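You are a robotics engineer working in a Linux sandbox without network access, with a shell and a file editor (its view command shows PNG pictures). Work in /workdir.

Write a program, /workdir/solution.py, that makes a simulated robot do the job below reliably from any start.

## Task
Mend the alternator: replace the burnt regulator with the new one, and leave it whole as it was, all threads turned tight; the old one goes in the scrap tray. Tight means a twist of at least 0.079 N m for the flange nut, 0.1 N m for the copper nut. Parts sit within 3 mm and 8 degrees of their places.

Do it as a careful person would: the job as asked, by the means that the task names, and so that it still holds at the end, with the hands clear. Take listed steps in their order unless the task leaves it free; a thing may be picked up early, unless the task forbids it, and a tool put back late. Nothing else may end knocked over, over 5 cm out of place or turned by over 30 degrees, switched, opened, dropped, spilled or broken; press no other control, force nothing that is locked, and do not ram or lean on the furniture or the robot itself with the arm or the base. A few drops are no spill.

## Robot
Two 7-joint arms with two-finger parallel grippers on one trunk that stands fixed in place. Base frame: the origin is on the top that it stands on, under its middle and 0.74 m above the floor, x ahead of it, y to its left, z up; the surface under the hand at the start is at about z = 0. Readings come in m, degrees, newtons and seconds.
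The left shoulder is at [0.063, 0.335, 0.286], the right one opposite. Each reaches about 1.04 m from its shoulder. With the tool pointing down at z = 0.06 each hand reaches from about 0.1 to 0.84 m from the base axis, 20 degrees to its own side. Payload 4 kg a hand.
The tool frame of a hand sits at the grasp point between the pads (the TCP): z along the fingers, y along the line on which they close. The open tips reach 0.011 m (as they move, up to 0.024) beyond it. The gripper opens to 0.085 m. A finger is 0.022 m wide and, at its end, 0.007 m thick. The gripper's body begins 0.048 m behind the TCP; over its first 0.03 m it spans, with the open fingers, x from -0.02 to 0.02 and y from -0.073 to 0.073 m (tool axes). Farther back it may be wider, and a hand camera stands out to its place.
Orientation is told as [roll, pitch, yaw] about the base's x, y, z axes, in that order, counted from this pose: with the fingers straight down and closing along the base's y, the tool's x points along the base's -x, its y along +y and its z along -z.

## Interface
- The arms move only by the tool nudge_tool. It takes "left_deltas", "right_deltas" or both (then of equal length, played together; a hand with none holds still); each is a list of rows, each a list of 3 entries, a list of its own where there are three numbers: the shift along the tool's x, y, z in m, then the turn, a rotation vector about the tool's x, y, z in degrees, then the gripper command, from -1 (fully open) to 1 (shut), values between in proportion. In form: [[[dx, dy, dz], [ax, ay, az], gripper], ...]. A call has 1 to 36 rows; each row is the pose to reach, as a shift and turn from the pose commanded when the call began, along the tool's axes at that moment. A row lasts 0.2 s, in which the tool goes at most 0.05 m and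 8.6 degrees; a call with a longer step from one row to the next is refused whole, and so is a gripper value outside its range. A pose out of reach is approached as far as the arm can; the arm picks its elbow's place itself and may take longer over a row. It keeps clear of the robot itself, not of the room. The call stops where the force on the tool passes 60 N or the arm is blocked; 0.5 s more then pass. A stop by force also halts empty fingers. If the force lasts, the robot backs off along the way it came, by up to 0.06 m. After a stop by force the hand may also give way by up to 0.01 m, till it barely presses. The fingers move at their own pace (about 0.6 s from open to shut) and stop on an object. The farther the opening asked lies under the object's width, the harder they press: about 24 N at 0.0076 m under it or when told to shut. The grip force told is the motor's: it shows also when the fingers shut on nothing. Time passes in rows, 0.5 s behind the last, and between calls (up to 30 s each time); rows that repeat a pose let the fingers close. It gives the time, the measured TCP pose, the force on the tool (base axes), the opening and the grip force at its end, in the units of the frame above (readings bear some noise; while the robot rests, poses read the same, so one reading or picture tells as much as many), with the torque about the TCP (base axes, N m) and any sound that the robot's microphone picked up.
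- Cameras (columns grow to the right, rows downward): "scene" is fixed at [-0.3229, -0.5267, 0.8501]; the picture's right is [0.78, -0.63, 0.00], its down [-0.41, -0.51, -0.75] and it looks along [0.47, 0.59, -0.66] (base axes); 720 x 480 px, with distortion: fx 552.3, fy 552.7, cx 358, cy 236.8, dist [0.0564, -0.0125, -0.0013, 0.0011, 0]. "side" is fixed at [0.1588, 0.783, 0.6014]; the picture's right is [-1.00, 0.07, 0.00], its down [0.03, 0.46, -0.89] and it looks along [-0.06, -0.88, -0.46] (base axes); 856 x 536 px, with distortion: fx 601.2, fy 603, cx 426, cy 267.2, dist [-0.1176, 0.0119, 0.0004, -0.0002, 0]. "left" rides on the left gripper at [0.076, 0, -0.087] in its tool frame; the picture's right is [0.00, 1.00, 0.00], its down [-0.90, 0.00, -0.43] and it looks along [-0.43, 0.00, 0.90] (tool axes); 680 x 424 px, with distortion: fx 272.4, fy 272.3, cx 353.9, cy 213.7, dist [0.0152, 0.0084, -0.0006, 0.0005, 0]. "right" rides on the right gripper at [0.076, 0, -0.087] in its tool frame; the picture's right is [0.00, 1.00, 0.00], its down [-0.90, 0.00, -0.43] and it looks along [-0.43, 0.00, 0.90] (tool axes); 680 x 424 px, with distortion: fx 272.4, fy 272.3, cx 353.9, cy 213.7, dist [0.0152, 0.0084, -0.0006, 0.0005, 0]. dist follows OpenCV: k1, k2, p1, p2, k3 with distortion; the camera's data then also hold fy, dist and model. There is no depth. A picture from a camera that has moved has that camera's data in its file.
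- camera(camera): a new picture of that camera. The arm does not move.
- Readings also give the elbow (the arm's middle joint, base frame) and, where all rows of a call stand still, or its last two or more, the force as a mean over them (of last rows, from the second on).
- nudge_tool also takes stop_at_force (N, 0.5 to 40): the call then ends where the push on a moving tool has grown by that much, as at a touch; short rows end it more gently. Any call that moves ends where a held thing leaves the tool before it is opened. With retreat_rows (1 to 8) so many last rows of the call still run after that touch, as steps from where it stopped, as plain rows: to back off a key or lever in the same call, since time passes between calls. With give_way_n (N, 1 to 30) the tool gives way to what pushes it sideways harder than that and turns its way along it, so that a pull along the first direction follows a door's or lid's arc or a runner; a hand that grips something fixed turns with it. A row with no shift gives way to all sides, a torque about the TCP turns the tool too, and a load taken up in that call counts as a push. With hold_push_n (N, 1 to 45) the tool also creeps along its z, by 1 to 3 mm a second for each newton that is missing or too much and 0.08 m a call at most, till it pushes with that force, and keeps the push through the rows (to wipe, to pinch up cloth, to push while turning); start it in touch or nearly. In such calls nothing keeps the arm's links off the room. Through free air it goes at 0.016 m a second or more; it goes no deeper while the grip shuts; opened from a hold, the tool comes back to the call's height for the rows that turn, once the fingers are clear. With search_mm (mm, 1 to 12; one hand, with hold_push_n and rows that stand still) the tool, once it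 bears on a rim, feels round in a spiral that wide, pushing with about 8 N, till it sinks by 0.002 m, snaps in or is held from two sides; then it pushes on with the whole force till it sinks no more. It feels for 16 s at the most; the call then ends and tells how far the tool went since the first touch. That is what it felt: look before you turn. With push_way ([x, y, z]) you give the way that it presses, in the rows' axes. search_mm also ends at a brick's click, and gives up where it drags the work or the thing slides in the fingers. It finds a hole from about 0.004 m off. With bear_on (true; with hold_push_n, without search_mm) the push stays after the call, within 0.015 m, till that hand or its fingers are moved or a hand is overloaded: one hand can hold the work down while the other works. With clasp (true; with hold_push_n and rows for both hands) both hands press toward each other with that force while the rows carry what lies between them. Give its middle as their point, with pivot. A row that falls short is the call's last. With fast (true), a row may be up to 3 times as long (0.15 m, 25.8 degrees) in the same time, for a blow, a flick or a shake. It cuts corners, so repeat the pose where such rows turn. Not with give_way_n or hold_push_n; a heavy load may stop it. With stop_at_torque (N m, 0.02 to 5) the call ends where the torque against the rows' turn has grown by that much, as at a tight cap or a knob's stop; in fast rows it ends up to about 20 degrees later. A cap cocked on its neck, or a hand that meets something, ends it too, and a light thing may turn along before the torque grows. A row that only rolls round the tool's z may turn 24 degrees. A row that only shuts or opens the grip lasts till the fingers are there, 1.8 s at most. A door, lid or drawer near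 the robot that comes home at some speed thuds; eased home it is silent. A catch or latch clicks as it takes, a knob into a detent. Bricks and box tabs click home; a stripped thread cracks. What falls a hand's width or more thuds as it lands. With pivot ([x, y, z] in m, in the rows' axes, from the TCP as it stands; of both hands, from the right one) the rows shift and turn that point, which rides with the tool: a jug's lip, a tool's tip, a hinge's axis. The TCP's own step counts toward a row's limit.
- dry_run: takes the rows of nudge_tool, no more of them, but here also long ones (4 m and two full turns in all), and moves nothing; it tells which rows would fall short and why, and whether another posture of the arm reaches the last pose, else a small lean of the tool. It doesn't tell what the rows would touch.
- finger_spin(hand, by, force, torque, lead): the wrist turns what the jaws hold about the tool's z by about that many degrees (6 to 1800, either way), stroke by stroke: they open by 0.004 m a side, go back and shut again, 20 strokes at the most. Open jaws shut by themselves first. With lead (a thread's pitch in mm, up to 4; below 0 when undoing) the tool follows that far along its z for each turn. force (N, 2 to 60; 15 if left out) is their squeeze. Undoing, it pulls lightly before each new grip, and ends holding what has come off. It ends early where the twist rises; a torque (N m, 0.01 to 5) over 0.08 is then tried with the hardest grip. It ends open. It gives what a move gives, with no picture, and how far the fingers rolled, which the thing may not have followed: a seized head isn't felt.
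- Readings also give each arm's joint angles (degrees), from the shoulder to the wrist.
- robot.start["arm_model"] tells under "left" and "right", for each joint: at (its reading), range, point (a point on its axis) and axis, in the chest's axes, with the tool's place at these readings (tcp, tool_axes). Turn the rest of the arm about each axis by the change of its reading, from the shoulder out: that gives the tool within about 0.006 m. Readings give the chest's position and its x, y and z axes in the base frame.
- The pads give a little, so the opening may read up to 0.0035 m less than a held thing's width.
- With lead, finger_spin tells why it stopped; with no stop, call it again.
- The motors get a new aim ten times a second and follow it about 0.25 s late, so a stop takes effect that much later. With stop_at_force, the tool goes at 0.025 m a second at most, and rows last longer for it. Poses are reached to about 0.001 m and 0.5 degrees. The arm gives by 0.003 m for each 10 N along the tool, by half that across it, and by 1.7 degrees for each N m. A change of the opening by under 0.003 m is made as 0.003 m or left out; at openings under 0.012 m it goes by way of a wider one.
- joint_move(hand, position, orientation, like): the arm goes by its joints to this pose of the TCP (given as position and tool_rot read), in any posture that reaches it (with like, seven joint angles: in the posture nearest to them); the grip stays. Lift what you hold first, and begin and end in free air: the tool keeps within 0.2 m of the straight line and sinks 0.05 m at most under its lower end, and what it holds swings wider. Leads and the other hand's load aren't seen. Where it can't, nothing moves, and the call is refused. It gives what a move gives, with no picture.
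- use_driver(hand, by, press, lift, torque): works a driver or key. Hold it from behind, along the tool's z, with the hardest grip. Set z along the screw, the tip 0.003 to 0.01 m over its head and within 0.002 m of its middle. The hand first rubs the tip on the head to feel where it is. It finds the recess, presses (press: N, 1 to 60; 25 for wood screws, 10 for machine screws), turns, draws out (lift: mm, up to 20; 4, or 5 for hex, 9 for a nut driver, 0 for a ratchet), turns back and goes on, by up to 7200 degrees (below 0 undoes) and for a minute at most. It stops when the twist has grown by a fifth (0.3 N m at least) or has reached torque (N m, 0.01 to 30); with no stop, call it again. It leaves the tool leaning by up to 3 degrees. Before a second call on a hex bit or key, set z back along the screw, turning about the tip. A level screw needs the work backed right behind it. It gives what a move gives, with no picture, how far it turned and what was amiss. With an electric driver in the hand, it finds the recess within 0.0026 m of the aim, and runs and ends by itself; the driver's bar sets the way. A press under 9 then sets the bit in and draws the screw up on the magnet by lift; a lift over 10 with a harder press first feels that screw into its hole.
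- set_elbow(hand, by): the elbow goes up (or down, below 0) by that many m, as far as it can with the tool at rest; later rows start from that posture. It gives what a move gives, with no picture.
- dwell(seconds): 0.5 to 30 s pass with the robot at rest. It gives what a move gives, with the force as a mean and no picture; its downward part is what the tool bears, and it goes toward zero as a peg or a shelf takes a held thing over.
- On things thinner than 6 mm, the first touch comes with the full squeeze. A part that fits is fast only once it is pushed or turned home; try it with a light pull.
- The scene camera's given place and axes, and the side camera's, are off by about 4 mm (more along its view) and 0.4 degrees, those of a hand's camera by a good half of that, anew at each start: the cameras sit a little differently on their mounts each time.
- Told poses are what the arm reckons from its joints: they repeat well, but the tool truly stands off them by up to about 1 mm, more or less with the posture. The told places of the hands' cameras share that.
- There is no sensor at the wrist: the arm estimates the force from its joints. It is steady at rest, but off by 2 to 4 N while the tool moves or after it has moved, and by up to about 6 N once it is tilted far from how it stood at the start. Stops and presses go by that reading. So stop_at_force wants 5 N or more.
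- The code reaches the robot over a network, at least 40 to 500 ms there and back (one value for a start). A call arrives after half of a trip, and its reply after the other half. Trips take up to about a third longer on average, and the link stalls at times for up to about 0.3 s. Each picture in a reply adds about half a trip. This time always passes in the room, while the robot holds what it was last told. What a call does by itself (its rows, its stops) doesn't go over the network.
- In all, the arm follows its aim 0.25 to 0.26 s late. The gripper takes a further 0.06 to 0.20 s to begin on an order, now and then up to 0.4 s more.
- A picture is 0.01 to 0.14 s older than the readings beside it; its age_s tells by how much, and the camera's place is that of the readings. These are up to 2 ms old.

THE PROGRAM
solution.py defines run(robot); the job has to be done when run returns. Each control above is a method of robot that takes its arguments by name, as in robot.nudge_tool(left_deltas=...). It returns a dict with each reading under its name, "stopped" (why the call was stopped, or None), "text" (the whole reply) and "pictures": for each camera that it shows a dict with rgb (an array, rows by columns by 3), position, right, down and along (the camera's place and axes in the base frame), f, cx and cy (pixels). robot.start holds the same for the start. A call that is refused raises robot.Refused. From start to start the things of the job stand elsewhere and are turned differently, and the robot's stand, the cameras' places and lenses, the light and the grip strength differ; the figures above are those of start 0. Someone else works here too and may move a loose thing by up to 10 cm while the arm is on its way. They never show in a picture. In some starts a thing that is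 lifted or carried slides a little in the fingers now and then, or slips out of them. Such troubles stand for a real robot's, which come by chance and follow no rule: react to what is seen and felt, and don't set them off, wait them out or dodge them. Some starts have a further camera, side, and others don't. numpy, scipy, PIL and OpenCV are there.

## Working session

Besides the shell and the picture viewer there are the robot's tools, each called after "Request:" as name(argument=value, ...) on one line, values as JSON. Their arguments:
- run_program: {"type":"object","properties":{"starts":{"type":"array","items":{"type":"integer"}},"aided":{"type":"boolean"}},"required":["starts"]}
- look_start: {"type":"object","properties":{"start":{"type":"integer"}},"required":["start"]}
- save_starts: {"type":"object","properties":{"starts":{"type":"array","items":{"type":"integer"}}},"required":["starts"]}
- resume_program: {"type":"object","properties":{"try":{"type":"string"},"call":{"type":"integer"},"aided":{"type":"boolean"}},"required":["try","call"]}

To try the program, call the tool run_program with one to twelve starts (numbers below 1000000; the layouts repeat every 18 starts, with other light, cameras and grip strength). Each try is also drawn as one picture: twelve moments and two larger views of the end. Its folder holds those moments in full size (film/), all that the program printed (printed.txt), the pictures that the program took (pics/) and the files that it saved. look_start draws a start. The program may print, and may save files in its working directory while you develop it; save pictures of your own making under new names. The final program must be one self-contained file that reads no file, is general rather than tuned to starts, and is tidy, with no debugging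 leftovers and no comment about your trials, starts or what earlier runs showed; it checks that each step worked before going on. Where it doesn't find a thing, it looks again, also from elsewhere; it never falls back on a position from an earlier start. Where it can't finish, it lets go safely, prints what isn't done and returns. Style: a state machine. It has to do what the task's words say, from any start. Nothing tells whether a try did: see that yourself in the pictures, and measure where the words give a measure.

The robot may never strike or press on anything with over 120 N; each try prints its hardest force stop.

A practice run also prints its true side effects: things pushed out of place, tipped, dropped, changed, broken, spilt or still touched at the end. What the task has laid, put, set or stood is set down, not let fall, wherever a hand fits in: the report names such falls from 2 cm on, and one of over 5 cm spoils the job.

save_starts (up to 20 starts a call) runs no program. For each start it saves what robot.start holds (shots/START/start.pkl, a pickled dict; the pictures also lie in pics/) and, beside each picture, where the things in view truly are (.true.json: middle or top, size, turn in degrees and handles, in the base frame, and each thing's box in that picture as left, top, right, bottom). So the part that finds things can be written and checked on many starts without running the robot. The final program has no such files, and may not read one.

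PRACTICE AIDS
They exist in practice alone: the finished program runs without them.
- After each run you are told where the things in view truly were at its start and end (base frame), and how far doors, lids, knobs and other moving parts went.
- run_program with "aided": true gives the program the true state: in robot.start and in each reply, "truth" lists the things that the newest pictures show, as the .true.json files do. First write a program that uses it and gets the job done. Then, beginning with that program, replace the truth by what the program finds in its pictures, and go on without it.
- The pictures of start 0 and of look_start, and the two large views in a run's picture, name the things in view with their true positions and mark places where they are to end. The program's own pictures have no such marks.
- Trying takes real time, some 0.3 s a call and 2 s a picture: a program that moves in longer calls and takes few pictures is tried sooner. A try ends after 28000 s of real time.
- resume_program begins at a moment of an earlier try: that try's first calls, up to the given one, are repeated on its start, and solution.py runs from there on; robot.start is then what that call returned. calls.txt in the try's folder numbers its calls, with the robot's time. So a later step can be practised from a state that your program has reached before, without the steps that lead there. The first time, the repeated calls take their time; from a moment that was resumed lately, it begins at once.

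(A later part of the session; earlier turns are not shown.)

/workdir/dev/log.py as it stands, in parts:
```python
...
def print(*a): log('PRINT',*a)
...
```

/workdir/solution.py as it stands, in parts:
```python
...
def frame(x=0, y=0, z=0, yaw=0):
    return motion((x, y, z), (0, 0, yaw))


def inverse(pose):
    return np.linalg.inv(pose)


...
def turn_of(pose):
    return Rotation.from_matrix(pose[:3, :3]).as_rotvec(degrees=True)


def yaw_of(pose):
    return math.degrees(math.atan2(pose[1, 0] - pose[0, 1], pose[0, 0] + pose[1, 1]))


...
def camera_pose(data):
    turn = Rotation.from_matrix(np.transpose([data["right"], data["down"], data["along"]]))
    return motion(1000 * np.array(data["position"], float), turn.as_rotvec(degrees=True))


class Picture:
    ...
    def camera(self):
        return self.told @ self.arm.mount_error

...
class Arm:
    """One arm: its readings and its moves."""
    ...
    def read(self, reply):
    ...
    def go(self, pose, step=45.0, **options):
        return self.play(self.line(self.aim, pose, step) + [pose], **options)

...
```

```bash
cd /workdir && sed -n 1400,1720p solution.py
```

```text
        if self.part is self.cover:
            self.bench.kept_free = []
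        pose = self.parking(self.part, self.grasp)
        self.bench.spoilt.append(pose)
        self.set_down(pose, Place.LOOSE)
        self.bench.spoilt.pop()
        return State.NEXT

    def turn_over(self):
        arm, part, release = self.arm, self.part, self.leaning_release()
        pose = self.turning_spot(release)
        hand = pose @ release.pose
        self.bench.spoilt.append(pose)
        *way, upright = arm.righting(hand)
        self.travel(upright)
        lowered = arm.lean(way[::-1]) and (arm.feel(hand, step=5, force=7) or arm.pose[2, 3] < hand[2, 3] + 8)
        if lowered and self.holds():
            self.bench.spoilt.pop()
            part.pose, part.place = pose, Place.UNKNOWN
            arm.set_jaws(release.opening)
            arm.go(arm.aim @ frame(z=30), step=10)
        arm.play(arm.righting(arm.aim))
        if part.place is Place.HAND:
            raise Trouble("it has not been turned over")
        return State.SEARCH

    def hand_over(self):
        """Turns the overturned cover up: one hand holds it on edge, and the other takes it by its hub."""
        giver, part, grasp = self.arm, self.part, COVER.grasps[0]
        taker = self.right if giver is self.left else self.left
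        self.travel(MEETING)
        giver.go(MEETING @ motion(turn=(-90 * giver.sign, 0, 0)))
        self.check_hold()
        cover = giver.pose @ inverse(self.grip) @ part.kind.shape.pose
        hub = apply(cover @ grasp.pose, (0, 0, 3))
        hand = motion(hub, (-90 * taker.sign, 0, 0)) @ motion(turn=(0, 20, 0))
        if taker.go(hand @ frame(z=70)) and taker.feel(hand, step=5):
            taker.set_jaws(SHUT)
        if abs(taker.opening - grasp.width) < 2:
            self.arm, part.kind, self.grip = taker, COVER, inverse(cover) @ taker.pose
            self.grasp = replace(grasp, pose=self.grip)
        free = giver if self.arm is taker else taker
        free.set_jaws(grasp.opening)
        free.play(free.lines([free.aim, free.aim @ frame(z=70), free.aside]))
        self.arm.go(MEETING)
        if part.kind is not COVER:
            raise Trouble("the other hand has not taken it")
        return State.PUT_ASIDE

    def scrap(self):
        self.find_tray()
        middle, obstacles = raised(self.bench.tray, TRAY_FLOOR), self.bench.obstacles()
        poses = [middle @ frame(yaw=yaw) @ frame(x=6) for yaw in range(0, 360, 15)]
        best = max(poses, key=lambda pose: self.merit(self.arm, pose, self.grasp, obstacles))
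        if self.merit(self.arm, best, self.grasp, obstacles) < 0:
            return State.PUT_ASIDE
        self.set_down(best, Place.TRAY)
        return State.NEXT

    def fit(self):
        arm, part, kind = self.arm, self.part, self.part.kind
        seat = self.seat(part)
        if kind.pitch:
            seat = arm.with_wrist(seat, STROKE / 2) @ frame(yaw=-yaw_of(self.grip))
        self.travel(raised(seat @ self.grip, kind.travel))
        taken = self.grip
        for feeler in FEELERS:
            self.grip = self.seen_grip(taken)
            goal = raised(seat, kind.thread) @ self.grip @ frame(*feeler)
            arm.go(at_height(goal, self.clear_height()), step=10)
            arm.go(at_height(goal, self.clear_height()))
            arm.feel(raised(goal, -2))
            self.check_hold()
            if arm.pose[2, 3] < goal[2, 3] + (2.8 if kind.pitch else 5):
                break
            arm.go(at_height(arm.aim, self.clear_height()), step=5)
        else:
            raise Trouble("it does not go on")
        part.place, part.pose = Place.SEAT, seat
        if kind.pitch:
            part.rise = kind.thread
            return State.TIGHTEN
        self.let_go()
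        self.confirm_seat()
        return State.NEXT

    def tighten(self):
        arm, part, kind = self.arm, self.part, self.part.kind
        while part.rise > 1.3 * kind.pitch:
            self.stroke(-STROKE)
            self.regrip_nut(STROKE if part.rise > 1.3 * kind.pitch else STROKE / 2)
        for _ in range(5):
            if arm.spin(360, kind.pitch, 0.12):
                break
        part.rise = 0.0
        self.regrip_nut(60 * round(1 - arm.wrist / 60))
        self.find_flats()
        if arm.pose[2, 3] > (self.seat(part) @ self.grasp.pose)[2, 3] + 2.5:
            raise Trouble("it has stuck above its seat")
        self.turn_till_jaws_part()
        self.let_go()
        part.rise = None
        return State.NEXT

    def search(self):
        part = self.part
        part.strayed = True
        if part.pose[2, 3] > 100 and apart(part.pose, self.bench.alternator) < 120 and self.find_on_stud():
            return State.NEXT
        for poses in self.search_rounds():
            self.use(self.left)
            pictures = [picture for picture in map(self.view_if_possible, poses) if picture]
            if any(map(self.recognise, self.likely_places(pictures))):
                return State.NEXT
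        print(f"{part.name}: it is not to be found")
        return State.GIVE_UP

    def back_off(self):
        part = self.part
        if part is None:
            return State.SURVEY
        if part.place is Place.HAND:
            if self.holds():
                return State.PUT_ASIDE
            part.pose = self.arm.pose @ inverse(self.grip)
        elif part.place is Place.SEAT:
            part.pose = self.seat(part)
        elif part.place is Place.LOOSE:
            part.misses.append((part.kind, part.pose, self.grasp))
        part.place = Place.UNKNOWN
        self.let_go()
        return State.SEARCH

    def inspect(self):
        self.use(self.left)
        self.part, in_tray = self.burnt, inverse(self.bench.tray) @ self.burnt.pose
        picture = self.find_tray()
        guesses = self.bench.tray @ in_tray, self.bench.tray @ frame(yaw=180) @ in_tray
        if all(sight(picture, self.burnt.kind, guess, (4, 4, 0, 0, 0, 5)) is None for guess in guesses):
            raise Trouble("it is not in the tray")
        self.withdraw()
        print("The alternator is mended.")
        return State.DONE

    def give_up(self):
        for _ in range(3):
            try:
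                if self.laden and self.holds():
                    self.put_aside()
                self.let_go()
                self.withdraw()
                break
            except Exception as trouble:
                print(f"letting go: {trouble}")
        if self.burnt.place is not Place.TRAY:
            print("Not done: the burnt regulator is not in the scrap tray.")
        for part in (self.new, *reversed(self.layers)):
            if part.place is not Place.SEAT:
                print(f"Not done: the {part.name} is not in its place.")
            elif part.rise is not None:
                print(f"Not done: the {part.name} is not tight.")
        return State.DONE

    # ------------------------------------------------------------------------ looking

    def view(self, pose):
        self.travel(pose)
        return self.arm.look()

    def view_if_possible(self, pose):
        try:
            return self.view(pose)
        except NoWay:
            return None

    def find(self, views, name, pattern, screens, area=WORK_AREA):
        """Finds a thing by its colours in these pictures, to which more are added if need be."""
        for pose in [None, *MORE_VIEWS, *SURVEY_VIEWS]:
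            if pose is not None:
                views.append(self.view(pose))
            found, score = search(views, pattern, area, screens)
            if score > 0.45:
                return found
        raise Trouble(f"the {name} is not to be seen")

    def find_tray(self):
        bench, screens = self.bench, self.bench.on_alternator(ALTERNATOR_SOLIDS)
        views = [self.view(bench.lookout(self.arm, bench.tray, 200))]
        bench.tray = self.find(views, "scrap tray", TRAY_PATTERN, screens, about(bench.tray, 120))
        return views[-1]

    def locate(self):
        """Brings a hand over the loose part, and follows it if it has been moved."""
        part = self.part
        for _ in range(4):
            way = self.way_to_take()
            if way is None:
                raise Trouble("no hand can get at it")
            self.use(way[0])
            self.grasp = way[1]
            self.travel(part.pose @ self.grasp.pose @ frame(z=HOVER), self.grasp.opening)
            slack = (2, 2, 1, 2, 2, 4) if part.leans else (3, 3, 0, 0, 0, 8)
            before = part.pose
            pose = sight(self.arm.look(), part.kind, before, slack, least=part.kind.least_score)
            if pose is None:
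                raise Trouble("it is not where it was")
            part.pose = pose
            if apart(pose, before) < 4 and angle_of(inverse(before) @ pose) < (8 if part.kind.big else 20):
                return
        raise Trouble("it is not seen clearly")

    def seen_grip(self, taken):
        """How the part sits in the fingers, in which it may have turned or slid down since it was taken."""
        self.check_hold()
        kind, picture = self.part.kind, self.arm.look()
        pads, expected = picture.hand @ frame(z=-18), picture.hand @ inverse(taken)
        swivel = 0 if kind is REGULATOR else 4
        for down in (1.5, 0.1):
            slack = (1.5, 0.2, down, 0, 0, 0) if kind.round else (1.5, 0.3, down, 0, 4, swivel)
            pose = sight(picture, kind, expected, slack, pads)
            if pose is not None and (pose @ inverse(expected) @ pads)[2, 3] < pads[2, 3] + 0.8:
                return inverse(pose) @ picture.hand
        return taken

    def trim_camera(self):
        """Mends the camera's place by a nut that is known to be in the middle of the fingers."""
        arm, picture = self.arm, self.arm.look()
        pose = sight(picture, self.part.kind, picture.hand @ inverse(self.grip), (1, 1, 0, 0, 0, 0))
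        if pose is not None and apart(pose, picture.hand) < 2.5:
            self.trims += 1
            shift = -(inverse(picture.hand) @ pose)[:2, 3] / self.trims
            arm.mount_error = inverse(arm.mount) @ frame(*shift) @ arm.mount @ arm.mount_error

    def confirm_seat(self):
        part = self.part
        slack = (0.4, 0.4, 2.5, 0, 0, 0) if part.kind.round else (0.7, 0.7, 2, 2, 2, 8)
        pose = sight(self.arm.look(), part.kind, self.seat(part), slack)
        if pose is None or not self.sits(pose):
            raise Trouble("it does not sit in its place")

    def sits(self, pose):
        """Whether the part is seen in its seat. A picture tells a small part's height only roughly."""
        kind, miss = self.part.kind, inverse(self.seat(self.part)) @ pose
        return (np.linalg.norm(miss[:2, 3]) < 3 and abs(miss[2, 3]) < (3 if kind.big else 7)
                and (kind.round or abs(yaw_of(miss)) < 4.5 and angle_of(miss) < 7))

    def find_on_stud(self):
        """Looks whether the lost part is in its seat, or on the way down to it."""
        part, kind, seat = self.part, self.part.rests[0], self.seat(self.part)
        picture = self.view(self.bench.lookout(self.use(self.left), seat, part.look_height))
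        slack = (0.5, 0.5, 4, 0, 0, 0) if kind.round else (1.5, 1.5, 5, 4, 4, 6)
        pose = sight(picture, kind, raised(seat, 5), slack, least=1.35 if kind is GUARD else 1.1)
        if pose is None or len(part.missed(kind, pose)) >= 2:
            return False
        part.kind = kind
        if kind.pitch:
            part.rise = np.clip(pose[2, 3] - seat[2, 3] - 0.5, 0, kind.thread)
        part.pose, part.place = pose, Place.SEAT if kind.pitch or self.sits(pose) else Place.LOOSE
        return True

    def search_rounds(self):
        """Poses from which to look for the lost part: about where it was, from high up, then all over."""
        last = at_height(self.part.pose, 0)
        near = [last @ frame(*spot) for spot in [(0, 0), *circle(0, 0, 100, 4)]]
        yield [self.bench.lookout(self.left, spot, 220) for spot in near]
        yield MORE_VIEWS + SURVEY_VIEWS
        spots = sorted(SWEEP, key=lambda spot: apart(spot, last))
        for first in range(0, len(spots), 4):
            yield [self.bench.lookout(self.left, spot, 150, (60, -60, 0)) for spot in spots[first:first + 4]]

    def likely_places(self, pictures):
        """Where the pictures show something like the lost part; what is new on the table comes first."""
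        part, bench, likely = self.part, self.bench, []
        top = COVER_TOP if self.cover.place is Place.SEAT else HUB_TOP
        grounds = [(picture, bench.ground(part, picture.eye, top)) for picture in pictures]
        matches = [(score + 0.2 * bench.was_bare(pose) - apart(pose, part.pose) / 2000, pose)
                   for (picture, places), kind in itertools.product(grounds, part.rests)
                   for score, pose in scan(picture, kind, part.colour, places)
                   if len(part.missed(kind, pose)) < 3]
        for _, pose in sorted(matches, key=lambda match: -match[0]):
            if all(apart(pose, other) > 10 for other in likely):
                likely.append(pose)
        return likely[:6]

    def likely_rests(self, pictures, guess, leaning=False):
        """Score, kind and pose for each way the part may lie, the best first. A side shows faintly."""
        part, ways = self.part, []
        slack = (2.5, 2.5, 0, 0, 0, 60) if guess[2, 3] != HUB_TOP else (3, 3, 5, 6, 6, 60)
        for kind in part.rests:
            score, pose = rate_in_all(pictures, kind, guess, slack)
            if leaning:
                better, leant = rate_leaning(pictures, kind, guess)
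                score, pose = (better, leant) if better > score + 0.1 else (score, pose)
            middle, faint = apply(pose, [kind.shape.middle]), 0 < kind.tilt < 180 and not kind.big
            if any(picture.tinted(part.colour, kind.shape, middle) for picture in pictures):
                ways.append((score + 0.2 * (faint - len(part.missed(kind, pose))), kind, pose))
        return sorted(ways, key=lambda way: -way[0])

    def recognise(self, guess):
        """Looks closely, from up to three sides, whether the lost part lies here, and how."""
        part, bench, pictures, ways = self.part, self.bench, [], []
        arm = self.use(self.right if bench.lookout(self.left, guess, part.look_height) is None else self.left)
        for wrists in ((0, 40, -40), (120, 80), (-120, -80)):
            if picture := self.view_if_possible(bench.lookout(arm, guess, part.look_height, wrists)):
                pictures.append(picture)
                ways = self.likely_rests(pictures, guess)
                doubt = max([1.1] + [way[0] for way in ways[1:]]) + 0.25
                if not ways or not (0.45 if part.kind.big else 0.7) <= ways[0][0] <= doubt:
                    break
        if ways and part.kind.big and len(pictures) > 1 and ways[0][0] < 1.35:
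            ways = self.likely_rests(pictures, guess, leaning=True)
        if not ways:
            return False
        score, kind, pose = ways[0]
        least = 0.95 if kind.big else 0.75 if bench.was_bare(pose) else 1.15
        if score < least or not bench.vacant(part, pose[None, :3, 3]):
            return False
        part.kind, part.pose, part.place = kind, pose, Place.LOOSE
        if part is self.burnt and bench.in_tray(part) and self.way_to_take() is None:
            part.place = Place.TRAY
        return True
```

```bash
cd /workdir && sed -n 1720,2004p solution.py
```

```text
        return True

    # ------------------------------------------------------------------------ handling

    def seat(self, part):
        return self.bench.alternator @ part.seat

    def clear_height(self):
        """The hand's height at which what it holds is clear of the studs."""
        return (self.seat(self.part) @ self.grip)[2, 3] + self.part.kind.travel

    def due(self):
        """The part whose turn it is to come off or to go on, or None."""
        if self.burnt.on_top:
            return next(part for part in (*self.layers, self.burnt) if part.on_top)
        if self.burnt.place is not Place.TRAY:
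            return self.burnt
        return next((part for part in (self.new, *reversed(self.layers))
                     if part.place is not Place.SEAT or part.rise is not None), None)

    def errand(self):
        """What is to be done with the part in the hand."""
        if self.part is self.burnt:
            return State.SCRAP if self.arm is self.left else State.PUT_ASIDE
        if self.grasp.serves and self.part is self.cover and self.part.kind.tilt:
            return State.HAND_OVER
        if not self.grasp.serves or self.arm is self.right:
            return State.PUT_ASIDE
        if self.part.kind.tilt:
            return State.TURN_OVER
        return State.FIT if self.part is self.due() else State.PUT_ASIDE

    def travel(self, goal, jaws=None):
        """Goes to a pose by a clear way, with what the hand holds."""
        arm = self.arm
        if goal is None:
            raise NoWay("the arm cannot get there")
        load = [apply(inverse(self.grip), self.part.kind.skin)] if self.laden else []
        arm.jaws = arm.jaws if jaws is None else jaws
        arm.unwind_wrist()
        for again in (False, True):
            if again or arm.twisted:
                self.untwist(arm.wrist_at(goal), load)
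            there = self.move(goal, load)
            if there and not arm.twisted:
                break
        if not there:
            raise NoWay("there is no clear way for the arm")
        if self.laden:
            self.check_hold()

    def move(self, goal, load):
        """Goes to the goal if there is a clear way, and tells whether there is."""
        poses = self.bench.way(self.arm, goal, load)
        if poses and not self.arm.play(poses):
            raise Trouble(f"the arm has not got there ({self.arm.stopped})")
        return bool(poses)

    def untwist(self, wrist, load):
        """Gives the arm an easy posture, high above the things."""
        arm, hub = self.arm, frame(270, -30 * self.arm.sign, 400)
        if not self.move(arm.with_wrist(hub, arm.wrist), load):
            arm.rise(hub[2, 3] - arm.aim[2, 3])
        if arm.pose[2, 3] > 340:
            arm.untwist(arm.with_wrist(hub, wrist))

    def withdraw(self):
        self.travel(self.arm.aside, WIDE)

    def use(self, arm):
        """Lets this arm do the work, with the other out of its way."""
        if arm is not self.arm:
            self.withdraw()
            self.arm = arm
        return arm

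    @property
    def laden(self):
        return self.part is not None and self.part.place is Place.HAND

    def holds(self):
        return self.arm.jaws == SHUT and self.arm.opening > self.grasp.least

    def check_hold(self):
        if not self.holds():
            raise Trouble("it has slipped out of the fingers")

    def merit(self, arm, pose, grasp, obstacles):
        """How good it is to hold a part so at this pose; below zero it cannot be done."""
        hand = pose @ grasp.pose
        room = self.bench.room(arm, hand, grasp.opening, obstacles)
        return -1 if room < 1.5 else 4 + min(room, 12) - abs(arm.wrist_at(hand)) / 50

    def good_grasps(self, arm, grasps, pose, least=0):
        """Those of the grasps with which the part can be taken at this pose, the best first."""
        part, bench = self.part, self.bench
        obstacles = bench.obstacles(but=part, alternator=not part.on_top)
        astray = inverse(self.seat(part)) @ pose
        if part.on_top and (apart(astray, frame()) > 5 or not part.kind.round and angle_of(astray) > 10):
            obstacles += bench.superstructure()
        round_seat, worths = bench.landmarks(alternator=False), {}
        for grasp in grasps:
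            here, bonus = self.merit(arm, pose, grasp, obstacles), 0
            if grasp.serves and arm is self.left:
                turns_freely = part.kind.pitch or part.kind.tilt
                there = 0 if turns_freely else self.merit(arm, self.seat(part), grasp, round_seat)
                bonus = 20 + 2 * there if there >= 0 else 0
            if here >= least and (bonus or not grasp.serves or arm is self.right):
                worths[grasp] = here + bonus - grasp.flaw
        return sorted(worths, key=worths.get, reverse=True)

    def way_to_take(self):
        """With which arm and grasp the loose part can be taken up, or None. Untried grasps come first."""
        part, again = self.part, None
        plain, tried = part.kind.grasps + part.kind.other_grasps, part.missed(part.kind, part.pose)
        cramped = [[grasp.cramped(side * lean, -side * shift, aside) for grasp in plain
                    for side, aside in itertools.product((1, -1) if shift else (1,), {-across, across})]
                   for across in (0, 10) for lean, shift in ((0, 0), (0, 6), (15, 4), (30, 7), (45, 11))]
        leasts, choices = (6, 0) if part.astray else (0,), (part.kind.grasps, plain, *cramped)
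        for least, grasps, arm in itertools.product(leasts, choices, (self.left, self.right)):
            for grasp in self.good_grasps(arm, grasps, part.pose, least):
                if not any(map(grasp.resembles, tried)):
                    return arm, grasp
                again = again or (arm, grasp)
        return again

    def leaning_release(self):
        """How the hand stands over the table when it lets the tipped part tumble upright."""
        kind, lean = self.part.kind, lean_of(frame(yaw=-yaw_of(self.grip)) @ self.grip)[1]
        hand = motion(turn=(0, max(lean - kind.tilt, -kind.lean), 0))
        lowest = min(apply(hand @ inverse(self.grip), kind.shape.outline)[:, 2].min(),
                     apply(hand, hand_skin(round(self.arm.opening)))[:, 2].min() - 2)
        return Grasp(raised(hand, -lowest), self.grasp.width, self.grasp.width + 24, serves=False)

    def turning_spot(self, release):
        arm = self.left
        for pose in itertools.islice(self.bench.turning_spots(arm, self.part, release), 150):
            way = arm.righting(pose @ release.pose)[::-1]
            if arm.can_follow(arm.lines([arm.aim, at_height(arm.aim, 200), *way, pose @ release.pose])):
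                return pose
        raise Trouble("there is no room to turn it over")

    def parking(self, part, grasp):
        """A pose on the table at which the part can be set down and taken up again."""
        obstacles = self.bench.obstacles(but=part)
        again = grasp if grasp.serves else part.kind.grasps[0]
        near = part.pose if part is self.new else self.seat(part)
        for least in (12, 6):
            for poses in self.bench.spots(self.left, part, near):
                merits = [min(self.merit(arm, pose, one, obstacles)
                              for arm, one in {(self.arm, grasp), (self.left, again)}) for pose in poses]
                if max(merits) >= least:
                    return poses[np.argmax(merits)]
        raise Trouble("there is no room for it on the table")

    def take(self, pose):
        """Comes down on the part at this pose and shuts the fingers on it."""
        arm, part, grasp = self.arm, self.part, self.grasp
        if grasp is None:
            raise Trouble("the hand cannot get at it")
        hand = pose @ grasp.pose
        self.travel(hand @ frame(z=APPROACH), grasp.opening)
        if not arm.feel(hand, step=5):
            if arm.pose[2, 3] > hand[2, 3] + 4:
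                raise Trouble("the fingers have met something")
            arm.go(raised(arm.pose, 1.5), touching=True)
        arm.set_jaws(SHUT)
        if part.kind.pitch and grasp.serves:
            self.find_flats()
        if not grasp.least + 1 < arm.opening < grasp.most:
            raise Trouble("the fingers have not taken it")
        part.misses = []
        x, _, z = (inverse(hand) @ arm.pose)[:3, 3]
        self.grip = grasp.pose @ frame(x, 0, z)

    def lift(self):
        """Lifts the part in the fingers clear of what it is on."""
        arm, part, start = self.arm, self.part, self.arm.aim
        height = max(self.clear_height(), start[2, 3] + 5) if part.on_top else start[2, 3] + 20
        part.place, part.rise = Place.HAND, None
        lifted = arm.feel(at_height(start, height), step=5, force=15)
        self.check_hold()
        if not lifted:
            arm.feel(start)
            self.let_go()
            raise Trouble("it does not come off")

    def set_down(self, pose, place):
        arm, part = self.arm, self.part
        hand = pose @ self.grip
        self.travel(raised(hand, 35))
        arm.feel(raised(hand, -1), step=5, force=7)
        self.check_hold()
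        if arm.pose[2, 3] > hand[2, 3] + 10:
            raise Trouble("something is in the way of setting it down")
        held = arm.pose @ inverse(self.grip)
        part.pose, part.place, part.strayed = frame(*held[:2, 3], pose[2, 3], yaw_of(held)), place, False
        self.let_go()
        seen = sight(arm.look(), part.kind, part.pose, (2, 2, 0, 0, 0, 4), least=part.kind.least_score)
        if seen is None:
            raise Trouble("it does not lie where it was set down")
        part.pose = seen

    def let_go(self):
        arm = self.arm
        arm.set_jaws(max(self.grasp.opening if self.grasp else WIDE, arm.jaws))
        arm.rise(HOVER, step=15)

    # ------------------------------------------------------------------------ nuts

    def nut_pose(self):
        return raised(self.seat(self.part), self.part.rise or 0)

    def regrip_nut(self, turn):
        place = (self.nut_pose() @ self.grasp.pose)[:3, 3]
        if not self.arm.regrip(turn, self.grasp.opening, frame(*place, yaw_of(self.arm.aim))):
            raise Trouble(f"the wrist has been stopped ({self.arm.stopped})")
        self.check_hold()

    def feel_stud(self):
        """Mends the alternator's place by where the jaws are drawn when they hold a nut on its stud."""
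        across, middle = self.arm.pose[:2, 1], self.bench.alternator[:2, 3]
        self.felt.append((across, across @ (self.arm.pose[:2, 3] - self.seat(self.part)[:2, 3] + middle)))
        ways, places = map(np.array, zip(*self.felt))
        middle += np.linalg.solve(ways.T @ ways + 0.5 * np.eye(2), ways.T @ (places - ways @ middle))

    def find_flats(self):
        """Regrips until the jaws lie on two flats."""
        arm, grasp = self.arm, self.grasp
        turn = math.copysign(17, -arm.wrist_at(arm.aim))
        for _ in range(6):
            if arm.opening < grasp.width + 0.55:
                return
            if arm.opening > 1.16 * grasp.width + 0.6:
                arm.set_jaws(grasp.opening)
                arm.go(raised(arm.aim, 1.5), touching=True)
                arm.set_jaws(SHUT)
            else:
                arm.regrip(turn, grasp.opening)
        raise Trouble("the jaws do not find its flats")

    def stroke(self, turn):
        part = self.part
        rise = min((part.rise or 0) + part.kind.pitch * turn / 360, part.kind.thread + 0.7)
        if not self.arm.roll(turn, rise - (part.rise or 0)):
            raise Trouble(f"the turn has been stopped ({self.arm.stopped})")
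        part.rise = rise

    def turn_till_jaws_part(self):
        """Turns on until the nut's corners force the jaws apart, which takes more than the twist asked."""
        flats = self.arm.opening
        for _ in range(24):
            self.arm.roll(-5)
            flats = min(flats, self.arm.opening)
            if self.arm.opening > flats + 0.65:
                return
        raise Trouble("it does not get tight")

    def comes_free(self):
        """Tries with a light pull whether the nut is off its thread."""
        arm, before = self.arm, self.arm.aim
        height = arm.pose[2, 3]
        arm.go(raised(before, 3), touching=True)
        if arm.pose[2, 3] > height + 1.6:
            return True
        arm.go(before, touching=True)
        return False

    def unscrew(self):
        arm, part, nut = self.arm, self.part, self.nut_pose()
        self.grasp = min(part.kind.grasps, key=lambda grasp: abs(arm.wrist_at(nut @ grasp.pose) + STROKE / 2))
        self.take(nut)
        self.grip = self.grasp.pose
        for _ in range(16):
            self.stroke(STROKE)
            if part.rise > part.kind.thread - 1.2 * part.kind.pitch and self.comes_free():
                return
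            self.feel_stud()
            self.regrip_nut(-STROKE)
            self.feel_stud()
        raise Trouble("it does not come off its thread")


def run(robot):
    Job(robot).run()
```

```bash
cd /workdir && ls runs | tail -8 && ls runs/054* | head -20 && d=$(ls -d runs/054*/* | head -1) && ls $d | head -20 && ls $d/pics | head -8 && head -c 1500 $d/calls.txt; echo; cat dev/gd2.py; cat dev/gd.py; cat dev/log.py
```

```text
054_start175
054_start176
054_start177
054_start178
055_start168
055_start169
055_start175
055_start178
runs/054_start167:
calls.txt
film
film.png
pics
printed.txt
solution.py

runs/054_start168:
calls.txt
film
film.png
pics
printed.txt
solution.py

runs/054_start169:
calls.txt
film
film.png
runs/054_start167/calls.txt

exec(open('/workdir/dev/h.py').read())
import pickle
ims=[]; E=[]
for run in sys.argv[1:]:
    D=pickle.load(open('runs/%s/pics.pkl'%run,'rb'))
    fs=sorted((f for f in glob.glob('runs/%s/pics/*.png'%run) if not os.path.basename(f).startswith('000')),key=lambda f:int(os.path.basename(f).split('_')[0]))
    F=[(f,camera_pose(json.load(open(f[:-4]+'.json')))) for f in fs]
    print(run,'alt',D[8]['alt'][:2,3],D[-1]['alt'][:2,3],'err',D[7]['error'][:3,3],D[-1]['error'][:3,3]); k=0; n=0
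    for d in D:
        while np.linalg.norm((d['hand']@d['mount'])[:3,3]-F[k][1][:3,3])>0.01: k+=1
        f=F[k][0]; k+=1
        if d['part']=='slip ring guard' and d['place']=='SEAT' and d['state'] in('FIT','CENTRE') and n<9:
            a=FakeArm(); a.mount=d['mount']; a.mount_error=d['error']; a.opening=d['opening']; p=Picture(rd(f),a)
            T={t['name']:t for t in d['truth']}
            if 'slip ring guard' not in T: continue
            n+=1
            rs=d['alt']@frame(STUDS[0][0],0,HUB_TOP); gs=d['alt']@frame(z=HUB_TOP)
            s1,r=rate(p,REGULATOR,rs,(1.5,1.5,0,0,0,0.01)); s2,g=rate(p,GUARD,gs,(2,2,0,0,0,8))
            m=(inverse(gs)@g)[:2,3]; mr=(inverse(rs)@r)[:2,3]
            tg=1000*np.array(T['slip ring guard']['centre'][:2]); ax=np.round(d['alt'][:2,3]/10)*10
            tx=tg-ax+2.5*np.array([math.cos(math.radians(T['slip ring guard']['yaw']+90)),math.sin(math.radians(T['slip ring guard']['yaw']+90))])
            E.append(np.r_[m-tx,m-mr-tx])
            print('  ',d['n'],'reg %.2f'%s1,mr,'guard %.2f'%s2,m,'rel',m-mr,'true',tx,T['slip ring guard']['yaw'])
            if n<3: ims.append(overlay(p,REGULATOR.shape,r,90,1.7,run[-3:]))
E=np.array(E); print('mean',E.mean(0),'sd',E.std(0),'max',abs(E).max(0))
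grid(ims,4,'tmp/m.png')
exec(open('/workdir/dev/h.py').read())
import pickle
MOUNT=pickle.load(open('runs/051_start158/pics.pkl','rb'))[0]['mount']
ims=[]
for run in sys.argv[1:]:
    fs=sorted(f for f in glob.glob('runs/%s/pics/*_left.png'%run) if not os.path.basename(f).startswith('000'))
    a=FakeArm(); a.mount=MOUNT
    def P(f,w): a.opening=w; return Picture(rd(f),a)
    V=[P(f,85) for f in fs[:8]]
    guess,_=search(V[:4],COVER_PATTERN,WORK_AREA,POST_SOLIDS)
    alt,share=calibrate(V[4:8],[V[0],V[3]],guess)
    seat=alt@frame(z=HUB_TOP)
    hands=[(f,camera_pose(rd(f))@inverse(MOUNT)) for f in fs[8:]]
    c=[k for k,(f,h) in enumerate(hands) if apart(h,seat)<7 and 208<h[2,3]<219]
    for k in c:
        f,h=hands[k]; p=P(f,38.7)
        s,q=rate(p,GUARD,seat,(0.7,0.7,2,2,2,8)); s2,q2=rate(p,GUARD,seat,(2,2,0,0,0,8))
        m,m2=inverse(seat)@q,inverse(seat)@q2
        f0,h0=hands[k-1]; p0=P(f0,24.7); g=GUARD.grasps[0 if abs(wrap(yaw_of(h0)-yaw_of(seat)))<90 else 1].pose
        pads,exp=p0.hand@frame(z=-18),p0.hand@inverse(g)
        s0,q0=rate(p0,GUARD,exp,(1.5,0.3,1.5,0,4,4),pads); m0=inverse(exp)@q0
        print(run,alt[:2,3],os.path.basename(f)[:3],'held %.2f'%s0,m0[:3,3],turn_of(m0),'hand',(inverse(seat)@h)[:2,3],round(yaw_of(h)),'| %.2f'%s,m[:3,3],'| %.2f'%s2,m2[:2,3],'%.1f'%yaw_of(m2))
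        ims+=[overlay(p0,GUARD.shape,q0,45,3.5,run[-3:]),overlay(p,GUARD.shape,seat,45,3.5,run[-3:]+' seat')]
grid(ims,4,'tmp/m.png')


# dev logging
import json as _json, pickle as _pickle, time as _time, traceback as _tb
_LOG=open('log.txt','w'); _PICS=[]; _J=[None]; _ERR=[]
np.set_printoptions(precision=1,suppress=True,linewidth=200)
def log(*a): _print(*a,file=_LOG,flush=True)
_print=print
def print(*a): log('PRINT',*a)
def P4(p): return np.r_[p[:3,3],yaw_of(p)]
def tpose(t):
    c=1000*np.array(t.get('centre',t.get('top'))); dx={'new regulator':6.4,'burnt regulator':6.4,'slip ring guard':2.5}.get(t['name'],0)
    return frame(c[0],c[1],1000*t.get('foot_top_z',[c[2]/1000])[0],t['yaw']+90)@frame(dx)
def truth_of(r,name,near):
    ts=[t for t in (r.get('truth') or []) if t['name']==name]
    return min(ts,key=lambda t:np.linalg.norm(1000*np.array(t['centre'])-near[:3,3])) if ts else None
class Spy:
    def __init__(s,robot): s.r=robot; s.start=robot.start; s.Refused=robot.Refused; s.last=robot.start; s.n=0; s.clock=0
    def __getattr__(s,name):
        def call(**kw):
            r=getattr(s.r,name)(**kw); s.n+=1; j=_J[0]; s.clock=r.get('clock',s.clock)
            if name!='dry_run': s.last=r
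            if name=='set_elbow': log('NOTE elbow',kw['by'],r[kw['hand']+'_elbow'],r.get('stopped') or '')
            if name in('nudge_tool','finger_spin','joint_move'):
                if name=='joint_move': log('NOTE untwist')
                h='right' if 'right_deltas' in kw or kw.get('hand')=='right' else 'left'
                pose=motion(1000*np.array(r[h+'_position']),Rotation.from_euler('xyz',r[h+'_tool_rot'],degrees=True).as_rotvec(degrees=True))@frame(yaw=180)
                t=j.part and truth_of(r,j.part.name,pose); x=''
                if t: x='T %s tilt %s'%(P4(inverse(pose)@tpose(t)) if apart(pose,tpose(t))<40 else 'abs %s'%P4(tpose(t)),t['tilt'])
                extra=[l for l in r['text'].split('\n') if any(w in l for w in('sound','heard','rolled','thud','crack','click','short'))]
                log(f"  {s.n} [{r['clock']:.0f}] {h[0]} {len(kw.get(h+'_deltas',[]))} {P4(pose)} w={1000*r[h+'_width']:.1f} gf={r[h+'_grasp_force']} F={r[h+'_contact_force']} Tz={r[h+'_torque'][2]} q={[round(a) for a in r[h+'_joint angles']]} {x} {r['stopped'] or ''} {extra or ''}")
            elif name=='dry_run' and 'every row is in reach' not in r: log('  dry',r['text'][:200])
            return r
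        return call
_look=Arm.look
def look(self):
    p=_look(self); j=_J[0]; p.n=self.robot.n
    _PICS.append(dict(n=p.n,side=self.side,hand=p.hand,opening=p.opening,error=self.mount_error,part=j.part and j.part.name,place=j.part and j.part.place.name,state=j.state,
                      tilt=j.part and j.part.kind.tilt,mount=self.mount,grip=j.grip,pose=j.part and j.part.pose,seat=j.part and j.part.seat,alt=None if j.bench.alternator is None else j.bench.alternator.copy(),leaflet=j.bench.leaflet,tray=j.bench.tray,truth=self.robot.last.get('truth')))
    _pickle.dump(_PICS,open('pics.pkl','wb')); log('  %d pic'%p.n); return p
Arm.look=look
_rate=rate
def rate(picture,kind,guess,*a,**k):
    s,q=_rate(picture,kind,guess,*a,**k); j=_J[0]
    if j.state=='SEARCH': return s,q
    t=truth_of(j.arm.robot.last,j.part.name,guess); x=''
    if t: e=P4(q)-P4(tpose(t)); e[3]=0 if kind.round else wrap(e[3]); x='vs true %s tilt %s'%(e,t['tilt'])
    m=inverse(guess)@q
    log('    sight',j.part.name,getattr(kind,'tilt',0),'%.2f'%s,'vs guess %s'%np.r_[m[:3,3],turn_of(m)],x); return s,q
_lr=Job.likely_rests
def likely_rests(self,pictures,guess,leaning=False):
    W=_lr(self,pictures,guess,leaning); t=truth_of(self.arm.robot.last,self.part.name,guess)
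    log('    rests',len(pictures),[(k.tilt,round(float(s),2),P4(q).round().tolist()) for s,k,q in W],'bare',self.bench.was_bare(guess),'true',t and ([round(1000*c) for c in t['centre']],t['tilt'])); return W
Job.likely_rests=likely_rests
_lp=Job.likely_places
def likely_places(self,pictures):
    L=_lp(self,pictures); ts=[([round(1000*c) for c in t['centre']],t['tilt']) for t in self.arm.robot.last.get('truth') or [] if t['name']==self.part.name]
    log('    places',[l[:3,3].round().tolist() for l in L],'true',ts); return L
Job.likely_places=likely_places
_search=search
def search(pictures,pattern,area,screens=()):
    r=_search(pictures,pattern,area,screens)
    if area[1]-area[0]>50: log('    find',pattern.colour.__name__,len(pictures),P4(r[0]),round(float(r[1]),2))
    return r
_step=Job.step
def step(self,state):
    self.state=state.name
    if state is State.BACK_OFF and self.part: log('NOTE',self.part.place.name,[(t['centre'],t['yaw'],t['tilt']) for t in (self.arm.robot.last.get('truth') or []) if t['name']==self.part.name])
    if state is not State.NEXT: log('STATE',state.name,self.part and self.part.name,self.part and self.part.kind.tilt,'call',self.arm.robot.n,'t',round(self.arm.robot.clock),'cpu',round(_time.process_time()))
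    try: s=_step(self,state)
    except Trouble: raise
    except Exception as e:
        log(_tb.format_exc())
        if not _ERR: _ERR.append(1); _print('ERROR',repr(e)[:120])
        raise
    if state is State.SURVEY: log('SURVEY',P4(self.bench.alternator),P4(self.bench.leaflet),P4(self.bench.tray),self.new.pose is not None and P4(self.new.pose),self.arm.mount_error[:3,3])
    return s
Job.step=step
def run(robot):
    j=_J[0]=DevJob(Spy(robot))
    try: j.run()
    except Exception: log(_tb.format_exc()); _print('CRASH',_tb.format_exc()[-300:])
    log('END t',j.arm.robot.clock); _print('end',j.state,j.part and j.part.name,round(j.arm.robot.clock))
DevJob=Jobls: cannot access 'runs/054_start167/calls.txt/pics': Not a directory
head: cannot open 'runs/054_start167/calls.txt/calls.txt' for reading: Not a directory
```

```bash
cd /workdir && ls runs/054_start167/pics | head -12; ls runs/054_start167/pics | wc -l; head -c 2500 runs/054_start167/calls.txt; echo; cat runs/054_start167/pics/000_left.json; echo; f=$(ls runs/054_start167/pics/*.json | sed -n 6p); echo $f; cat $f; echo; cat dev/h.py | head -40; ls runs | grep -v "^054" | awk -F_ '{print $1}' | uniq -c | tail -12; ls runs/*/pics.pkl | tail -20
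```

```text
000_left.json
000_left.png
000_right.json
000_right.png
000_scene.json
000_scene.png
000_side.json
000_side.png
007_left.json
007_left.png
011_left.json
011_left.png
104
1 0.9 s nudge_tool
2 1.2 s dry_run
3 6.9 s nudge_tool
4 7.1 s dry_run
5 11.0 s nudge_tool
6 11.2 s camera
7 11.6 s dry_run
8 15.1 s nudge_tool
9 15.3 s camera
10 15.7 s dry_run
11 18.2 s nudge_tool
12 18.4 s camera
13 18.8 s dry_run
14 22.1 s nudge_tool
15 22.3 s camera
16 26.3 s dry_run
17 28.8 s nudge_tool
18 29.1 s camera
19 29.4 s dry_run
20 34.3 s nudge_tool
21 34.5 s camera
22 34.9 s dry_run
23 39.6 s nudge_tool
24 39.8 s camera
25 40.2 s dry_run
26 44.7 s nudge_tool
27 44.9 s camera
28 57.8 s dry_run
29 60.2 s nudge_tool
30 62.5 s nudge_tool
31 63.8 s nudge_tool
32 67.8 s nudge_tool
33 73.1 s nudge_tool
34 77.0 s nudge_tool
35 82.4 s nudge_tool
36 86.3 s nudge_tool
37 91.8 s nudge_tool
38 95.7 s nudge_tool
39 101.2 s nudge_tool
40 105.1 s nudge_tool
41 110.4 s nudge_tool
42 114.3 s nudge_tool
43 119.6 s nudge_tool
44 123.6 s nudge_tool
45 129.1 s nudge_tool
46 133.0 s nudge_tool
47 134.1 s nudge_tool
48 135.2 s nudge_tool
49 140.8 s nudge_tool
50 144.7 s nudge_tool
51 145.8 s nudge_tool
52 146.9 s nudge_tool
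53 152.4 s nudge_tool
54 156.3 s nudge_tool
55 157.4 s nudge_tool
56 158.8 s nudge_tool
57 159.0 s camera
58 159.5 s dry_run
59 163.0 s nudge_tool
60 165.6 s nudge_tool
61 166.8 s nudge_tool
62 168.3 s nudge_tool
63 168.5 s camera
64 168.9 s dry_run
65 173.2 s nudge_tool
66 175.6 s nudge_tool
67 176.7 s nudge_tool
68 179.0 s nudge_tool
69 179.6 s dry_run
70 183.1 s nudge_tool
71 185.6 s nudge_tool
72 186.7 s nudge_tool
73 188.2 s nudge_tool
74 188.4 s camera
75 188.8 s dry_run
76 194.6 s nudge_tool
77 196.7 s nudge_tool
78 198.0 s nudge_tool
79 202.1 s nudge_tool
80 207.7 s nudge_tool
81 211.8 s nudge_tool
82 217.4 s nudge_tool
83 221.5 s nudge_tool
84 227.4 s nudge_tool
85 231.5 s nudge_tool
86 237.4 s nudge_tool
87 241.6 s nudge_tool
88 247.2 s nudge_tool
89 251.4 s nudge_tool
90 257.1 s nudge_tool
91 261.2 s nudge_tool
92 266.9 s nudge_tool
93 271.1 s nudge_tool
94 272.2 s nudge_tool
95 273.3 s nudge_tool
96 279.4 s nudge_tool
97 283.7 s nudge_tool
98 284.8 s nudge_tool
99 285.9 s nudge_tool
100 291.9 s nudge_tool
101 296.0 s nudge_tool
102 297.1 s nudge_tool
103 298.5 s nudge_tool
104 298.7 s camera
105 299.6 s dry_run
106 303.1 s nudge_tool
107 305.6 s nudge_tool
108 306.7 s nudge_tool
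109 308.3 s nudge_tool
110 308.5 s camera
111 308.9 s dry_run
112 316.8 s nudge_tool
113 318.1 s nudge_tool
114 320.4 s nudge_tool
115 321.8 s nudge_tool
116 325.9 s nudge_tool
117 331.1 s nudge_tool
118 334.8 s nudge_tool
119 340.1 s nudge_tool
120 343.8 s n
{"position": [0.2825, 0.1187, 0.5323], "right": [-0.0027, 1.0, -0.0009], "down": [0.9028, 0.0028, 0.4301], "along": [0.4301, 0.0004, -0.9028], "f": 272.4, "cx": 353.9, "cy": 213.7, "fy": 272.3, "dist": [0.0152, 0.0084, -0.0006, 0.0005, 0], "model": "radial", "age_s": 0.045}
runs/054_start167/pics/011_left.json
{"position": [0.3055, -0.2803, 0.4672], "right": [-1.0, 0.0003, 0.0006], "down": [0.0005, 0.903, 0.4297], "along": [-0.0004, 0.4297, -0.903], "f": 272.4, "cx": 353.9, "cy": 213.7, "fy": 272.3, "dist": [0.0152, 0.0084, -0.0006, 0.0005, 0], "model": "radial", "age_s": 0.028}
import json,glob,os,sys,time
for f in sorted(glob.glob('/workdir/src/[a-z]_*.py')): exec(compile(open(f).read(),f,'exec'))
np.set_printoptions(precision=2,suppress=True,linewidth=160)
class FakeArm:
    def __init__(s): s.mount_error=np.eye(4)
def rd(f):
    d=json.load(open(f[:-4]+'.json')); d['rgb']=cv2.imread(f)[:,:,::-1].copy(); return d
def pic(f,arm,hand,opening):
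    arm.pose=hand; arm.opening=opening
    if not hasattr(arm,'mount'): arm.mount=inverse(hand)@camera_pose(rd(f))
    p=Picture(rd(f),arm); p.file=f; return p
def handpose(p,rpy): return motion(1000*np.array(p),Rotation.from_euler('xyz',rpy,degrees=True).as_rotvec(degrees=True))@frame(yaw=180)
def oldpics(run,arm):
    import re
    L=[l for l in open(run+'/log.txt') if ' p=[' in l]; fs=sorted(glob.glob(run+'/pics/*_left.png'))[1:]
    out=[]
    for l,f in zip(L,fs):
        m=re.search(r'p=(\[.*?\]).*rot=(\[.*?\]).* w=(\S+)',l); out.append(pic(f,arm,handpose(eval(m[1]),eval(m[2])),1000*float(m[3])))
    return out
def bgr(p,g=0.8): return (np.clip(p.tone*0.8,0,1)**g*255).astype(np.uint8)[...,::-1].copy()
def overlay(p,shape,pose,half=60,sc=4,txt='',size=None):
    P,uv,n=shown_edges(p,shape,pose,p.clear()); c=np.round(p.project(apply(pose,[np.mean(shape.outline,0)]))[0])
    M=np.array([[sc,0,sc*(half-c[0])],[0,sc,sc*(half-c[1])]],float)
    im=cv2.warpAffine(bgr(p),M,(int(2*half*sc),)*2,flags=cv2.INTER_CUBIC)
    for u in uv@M[:,:2].T+M[:,2]: cv2.circle(im,(int(round(u[0])),int(round(u[1]))),1 if sc>2 else 0,(0,255,0),-1)
    cv2.putText(im,txt,(3,12),0,.4,(0,255,255)); return im
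def grid(ims,cols,out='tmp/a.png'):
    h=max(i.shape[0] for i in ims); w=max(i.shape[1] for i in ims); M=np.zeros(((len(ims)+cols-1)//cols*h,cols*w,3),np.uint8)
    for k,i in enumerate(ims): M[k//cols*h:k//cols*h+i.shape[0],k%cols*w:k%cols*w+i.shape[1]]=i
    cv2.imwrite(out,M)
def tpose(t):
    c=1000*np.array(t.get('centre',t.get('top'))); dx={'new regulator':6.4,'burnt regulator':6.4,'slip ring guard':2.5}.get(t['name'],0)
    return frame(c[0],c[1],1000*t.get('foot_top_z',[0])[0],t['yaw']+90)@frame(dx)
def err(a,b,m=360): return np.r_[(a-b)[:3,3],(yaw_of(a)-yaw_of(b)+m/2)%m-m/2].round(1)
import pickle
RESTS={'copper nut':COPPER_NUT_RESTS,'flange nut':FLANGE_NUT_RESTS,'insulating bush':BUSH_RESTS,'alternator cover':COVER_RESTS,'slip ring guard':GUARD_RESTS,'burnt regulator':BURNT_RESTS,'new regulator':NEW_RESTS}
KIND={n:r[0] for n,r in RESTS.items()}
def labelled(run,pred=lambda d:True):
    D=pickle.load(open(run+'/pics.pkl','rb')); fs=sorted(f for f in glob.glob(run+'/pics/*.png') if not os.path.basename(f).startswith('000')); fs.sort(key=lambda f:int(os.path.basename(f).split('_')[0]))
    assert len(fs)==len(D),(run,len(fs),len(D))
      1 043
      1 044
      2 045
      1 046
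      2 047
     12 048
      1 049
     12 050
      1 051
      1 052
      1 053
      4 055
runs/038_start127/pics.pkl
runs/038_start128/pics.pkl
runs/038_start129/pics.pkl
runs/038_start130/pics.pkl
runs/039_start124/pics.pkl
runs/040_start125/pics.pkl
runs/041_start130/pics.pkl
runs/042_start128/pics.pkl
runs/043_start127/pics.pkl
runs/044_start127/pics.pkl
runs/045_start123/pics.pkl
runs/045_start129/pics.pkl
runs/046_start130/pics.pkl
runs/047_start126/pics.pkl
runs/047_start128/pics.pkl
runs/051_start158/pics.pkl
runs/055_start168/pics.pkl
runs/055_start169/pics.pkl
runs/055_start175/pics.pkl
runs/055_start178/pics.pkl
```

```bash
cd /workdir && cat dev/b.sh && cat > dev/probe.py <<'E'

np.set_printoptions(precision=2,suppress=True,linewidth=200)
def run(robot):
    arm=Arm(robot,'left')
    print('start',arm.mount[:3,3],turn_of(arm.mount),arm.pose[:3,3],yaw_of(arm.pose))
    for k,pose in enumerate([None,frame(330,170,380,-90),frame(330,170,380,0),frame(330,170,380,90),frame(250,-40,380,-60),frame(250,-40,380,30)]):
        if pose is not None: arm.go(pose)
        before=arm.pose
        r=robot.camera(camera='left')
        if k==0: print(sorted(r.keys()))
        told=camera_pose(r['pictures']['left'])
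        if 'left_position' in r: arm.read(r)
        m=inverse(arm.pose)@told
        print(k,m[:3,3],turn_of(m),'moved',(inverse(before)@arm.pose)[:3,3],'base',(told-arm.pose@arm.mount)[:3,3])
E
cat bak/solution_054.py dev/probe.py > solution.py
```

```text
#!/bin/bash
# build: b.sh [tails...]
cd /workdir; cat src/[a-z]_*.py "$@" > solution.py; python3 -c "import ast;ast.parse(open('solution.py').read())"
```

Request:
run_program(starts=[167,178], aided=true)

```text
start 167: the program ran to its end; ended at 20 s after 11 calls; force stops 0; side effects: none; picture: runs/056_start167/film.png
truly, at the start (base frame, m): new regulator middle [0.068, -0.133, 0.012], turned -111.0 degrees; alternator cover middle [0.2, 0.02, 0.153], turned -90.0 degrees; insulating bush middle [0.235, 0.05, 0.167], turned -90.0 degrees; flange nut middle [0.174, 0.06, 0.165], turned -90.0 degrees; flange nut middle [0.174, -0.02, 0.165], turned -90.0 degrees; copper nut middle [0.235, 0.05, 0.177], turned -90.0 degrees; burnt regulator middle [0.167, 0.02, 0.146], turned -90.0 degrees; scrap top [0.22, -0.194, 0.004], turned -73.0 degrees; bearing cap middle [0.435, -0.31, 0.01], turned -92.0 degrees; alternator leaflet middle [0.47, 0.062, 0.133], turned -99.0 degrees; scrap tray middle [0.22, -0.194, 0.015], turned -73.0 degrees
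truly, at the end (base frame, m): new regulator middle [0.068, -0.133, 0.012], turned -111.0 degrees; alternator cover middle [0.2, 0.02, 0.153], turned -90.0 degrees; insulating bush middle [0.235, 0.05, 0.167], turned -90.0 degrees; flange nut middle [0.174, 0.06, 0.165], turned -90.0 degrees; flange nut middle [0.174, -0.02, 0.165], turned -90.0 degrees; copper nut middle [0.235, 0.05, 0.177], turned -90.0 degrees; burnt regulator middle [0.167, 0.02, 0.146], turned -90.0 degrees; scrap top [0.22, -0.194, 0.004], turned -73.0 degrees; alternator leaflet middle [0.47, 0.062, 0.133], turned -99.0 degrees; bearing cap middle [0.435, -0.31, 0.01], turned -92.0 degrees; scrap tray middle [0.22, -0.194, 0.015], turned -73.0 degrees
start [74.5  -0.13 87.2 ] [ 113.24 -113.11  -25.62] [357.  118.7 445.1] -179.9
['pictures', 'stopped', 'taken', 'text', 'truth']
0 [74.4  -0.13 87.2 ] [ 113.22 -113.11  -25.61] moved [0. 0. 0.] base [0.1 0.  0. ]
1 [75.45  1.06 87.57] [ 113.23 -113.15  -25.51] moved [0. 0. 0.] base [ 1.19 -0.95  0.37]
2 [76.75  0.36 87.07] [ 113.15 -113.11  -25.55] moved [0. 0. 0.] base [ 2.25  0.49 -0.13]
3 [76.15 -1.2  87.27] [ 113.15 -113.12  -25.64] moved [0. 0. 0.] base [1.07 1.65 0.07]
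4 [75.81  1.44 87.43] [ 113.33 -113.01  -25.46] moved [0. 0. 0.] base [ 2.01 -0.35  0.23]
5 [76.96 -0.39 87.13] [ 113.11 -113.13  -25.51] moved [0. 0. 0.] base [ 2.26  1.02 -0.07]

start 178: the program ran to its end; ended at 23 s after 11 calls; force stops 0; side effects: none; picture: runs/056_start178/film.png
truly, at the start (base frame, m): new regulator middle [0.252, 0.059, 0.012], turned 74.0 degrees; slip ring guard middle [0.148, 0.07, 0.146], turned -90.0 degrees; alternator cover middle [0.15, 0.07, 0.153], turned -90.0 degrees; insulating bush middle [0.185, 0.1, 0.167], turned -90.0 degrees; flange nut middle [0.124, 0.11, 0.165], turned -90.0 degrees; flange nut middle [0.124, 0.03, 0.165], turned -90.0 degrees; copper nut middle [0.185, 0.1, 0.177], turned -90.0 degrees; burnt regulator middle [0.117, 0.07, 0.146], turned -90.0 degrees; scrap top [0.206, -0.132, 0.004], turned -105.0 degrees; alternator leaflet middle [0.439, 0.004, 0.133], turned -88.0 degrees; bearing cap middle [0.385, -0.26, 0.01], turned -92.0 degrees
truly, at the end (base frame, m): new regulator middle [0.252, 0.059, 0.012], turned 74.0 degrees; slip ring guard middle [0.148, 0.07, 0.146], turned -90.0 degrees; alternator cover middle [0.15, 0.07, 0.153], turned -90.0 degrees; insulating bush middle [0.185, 0.1, 0.167], turned -90.0 degrees; flange nut middle [0.124, 0.11, 0.165], turned -90.0 degrees; flange nut middle [0.124, 0.03, 0.165], turned -90.0 degrees; copper nut middle [0.185, 0.1, 0.177], turned -90.0 degrees; burnt regulator middle [0.117, 0.07, 0.146], turned -90.0 degrees; scrap top [0.206, -0.132, 0.004], turned -105.0 degrees; alternator leaflet middle [0.439, 0.004, 0.133], turned -88.0 degrees; scrap tray middle [0.206, -0.132, 0.015], turned -105.0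 degrees; bearing cap middle [0.385, -0.26, 0.01], turned -92.0 degrees
start [76.35  1.17 87.06] [ 113.08 -113.22  -25.59] [301.  226.  419.8] -179.8998254668533
['pictures', 'stopped', 'taken', 'text', 'truth']
0 [76.35  1.17 87.06] [ 113.08 -113.23  -25.59] moved [0. 0. 0.] base [0. 0. 0.]
1 [76.7  -0.67 87.17] [ 113.13 -113.29  -25.63] moved [ 0. -0. -0.] base [-1.84 -0.34  0.11]
2 [75.35 -1.23 87.03] [ 113.02 -113.2   -25.56] moved [-0. -0.  0.] base [-1.   -2.4  -0.03]
3 [74.45  0.25 87.23] [ 113.   -113.32  -25.62] moved [-0.  0.  0.] base [ 0.92 -1.91  0.17]
4 [76.07 -0.54 87.34] [ 113.15 -113.1   -25.51] moved [0. 0. 0.] base [-1.63 -0.6   0.27]
5 [74.98 -0.79 86.93] [ 113.05 -113.27  -25.67] moved [ 0. -0. -0.] base [-0.2  -2.39 -0.12]
```

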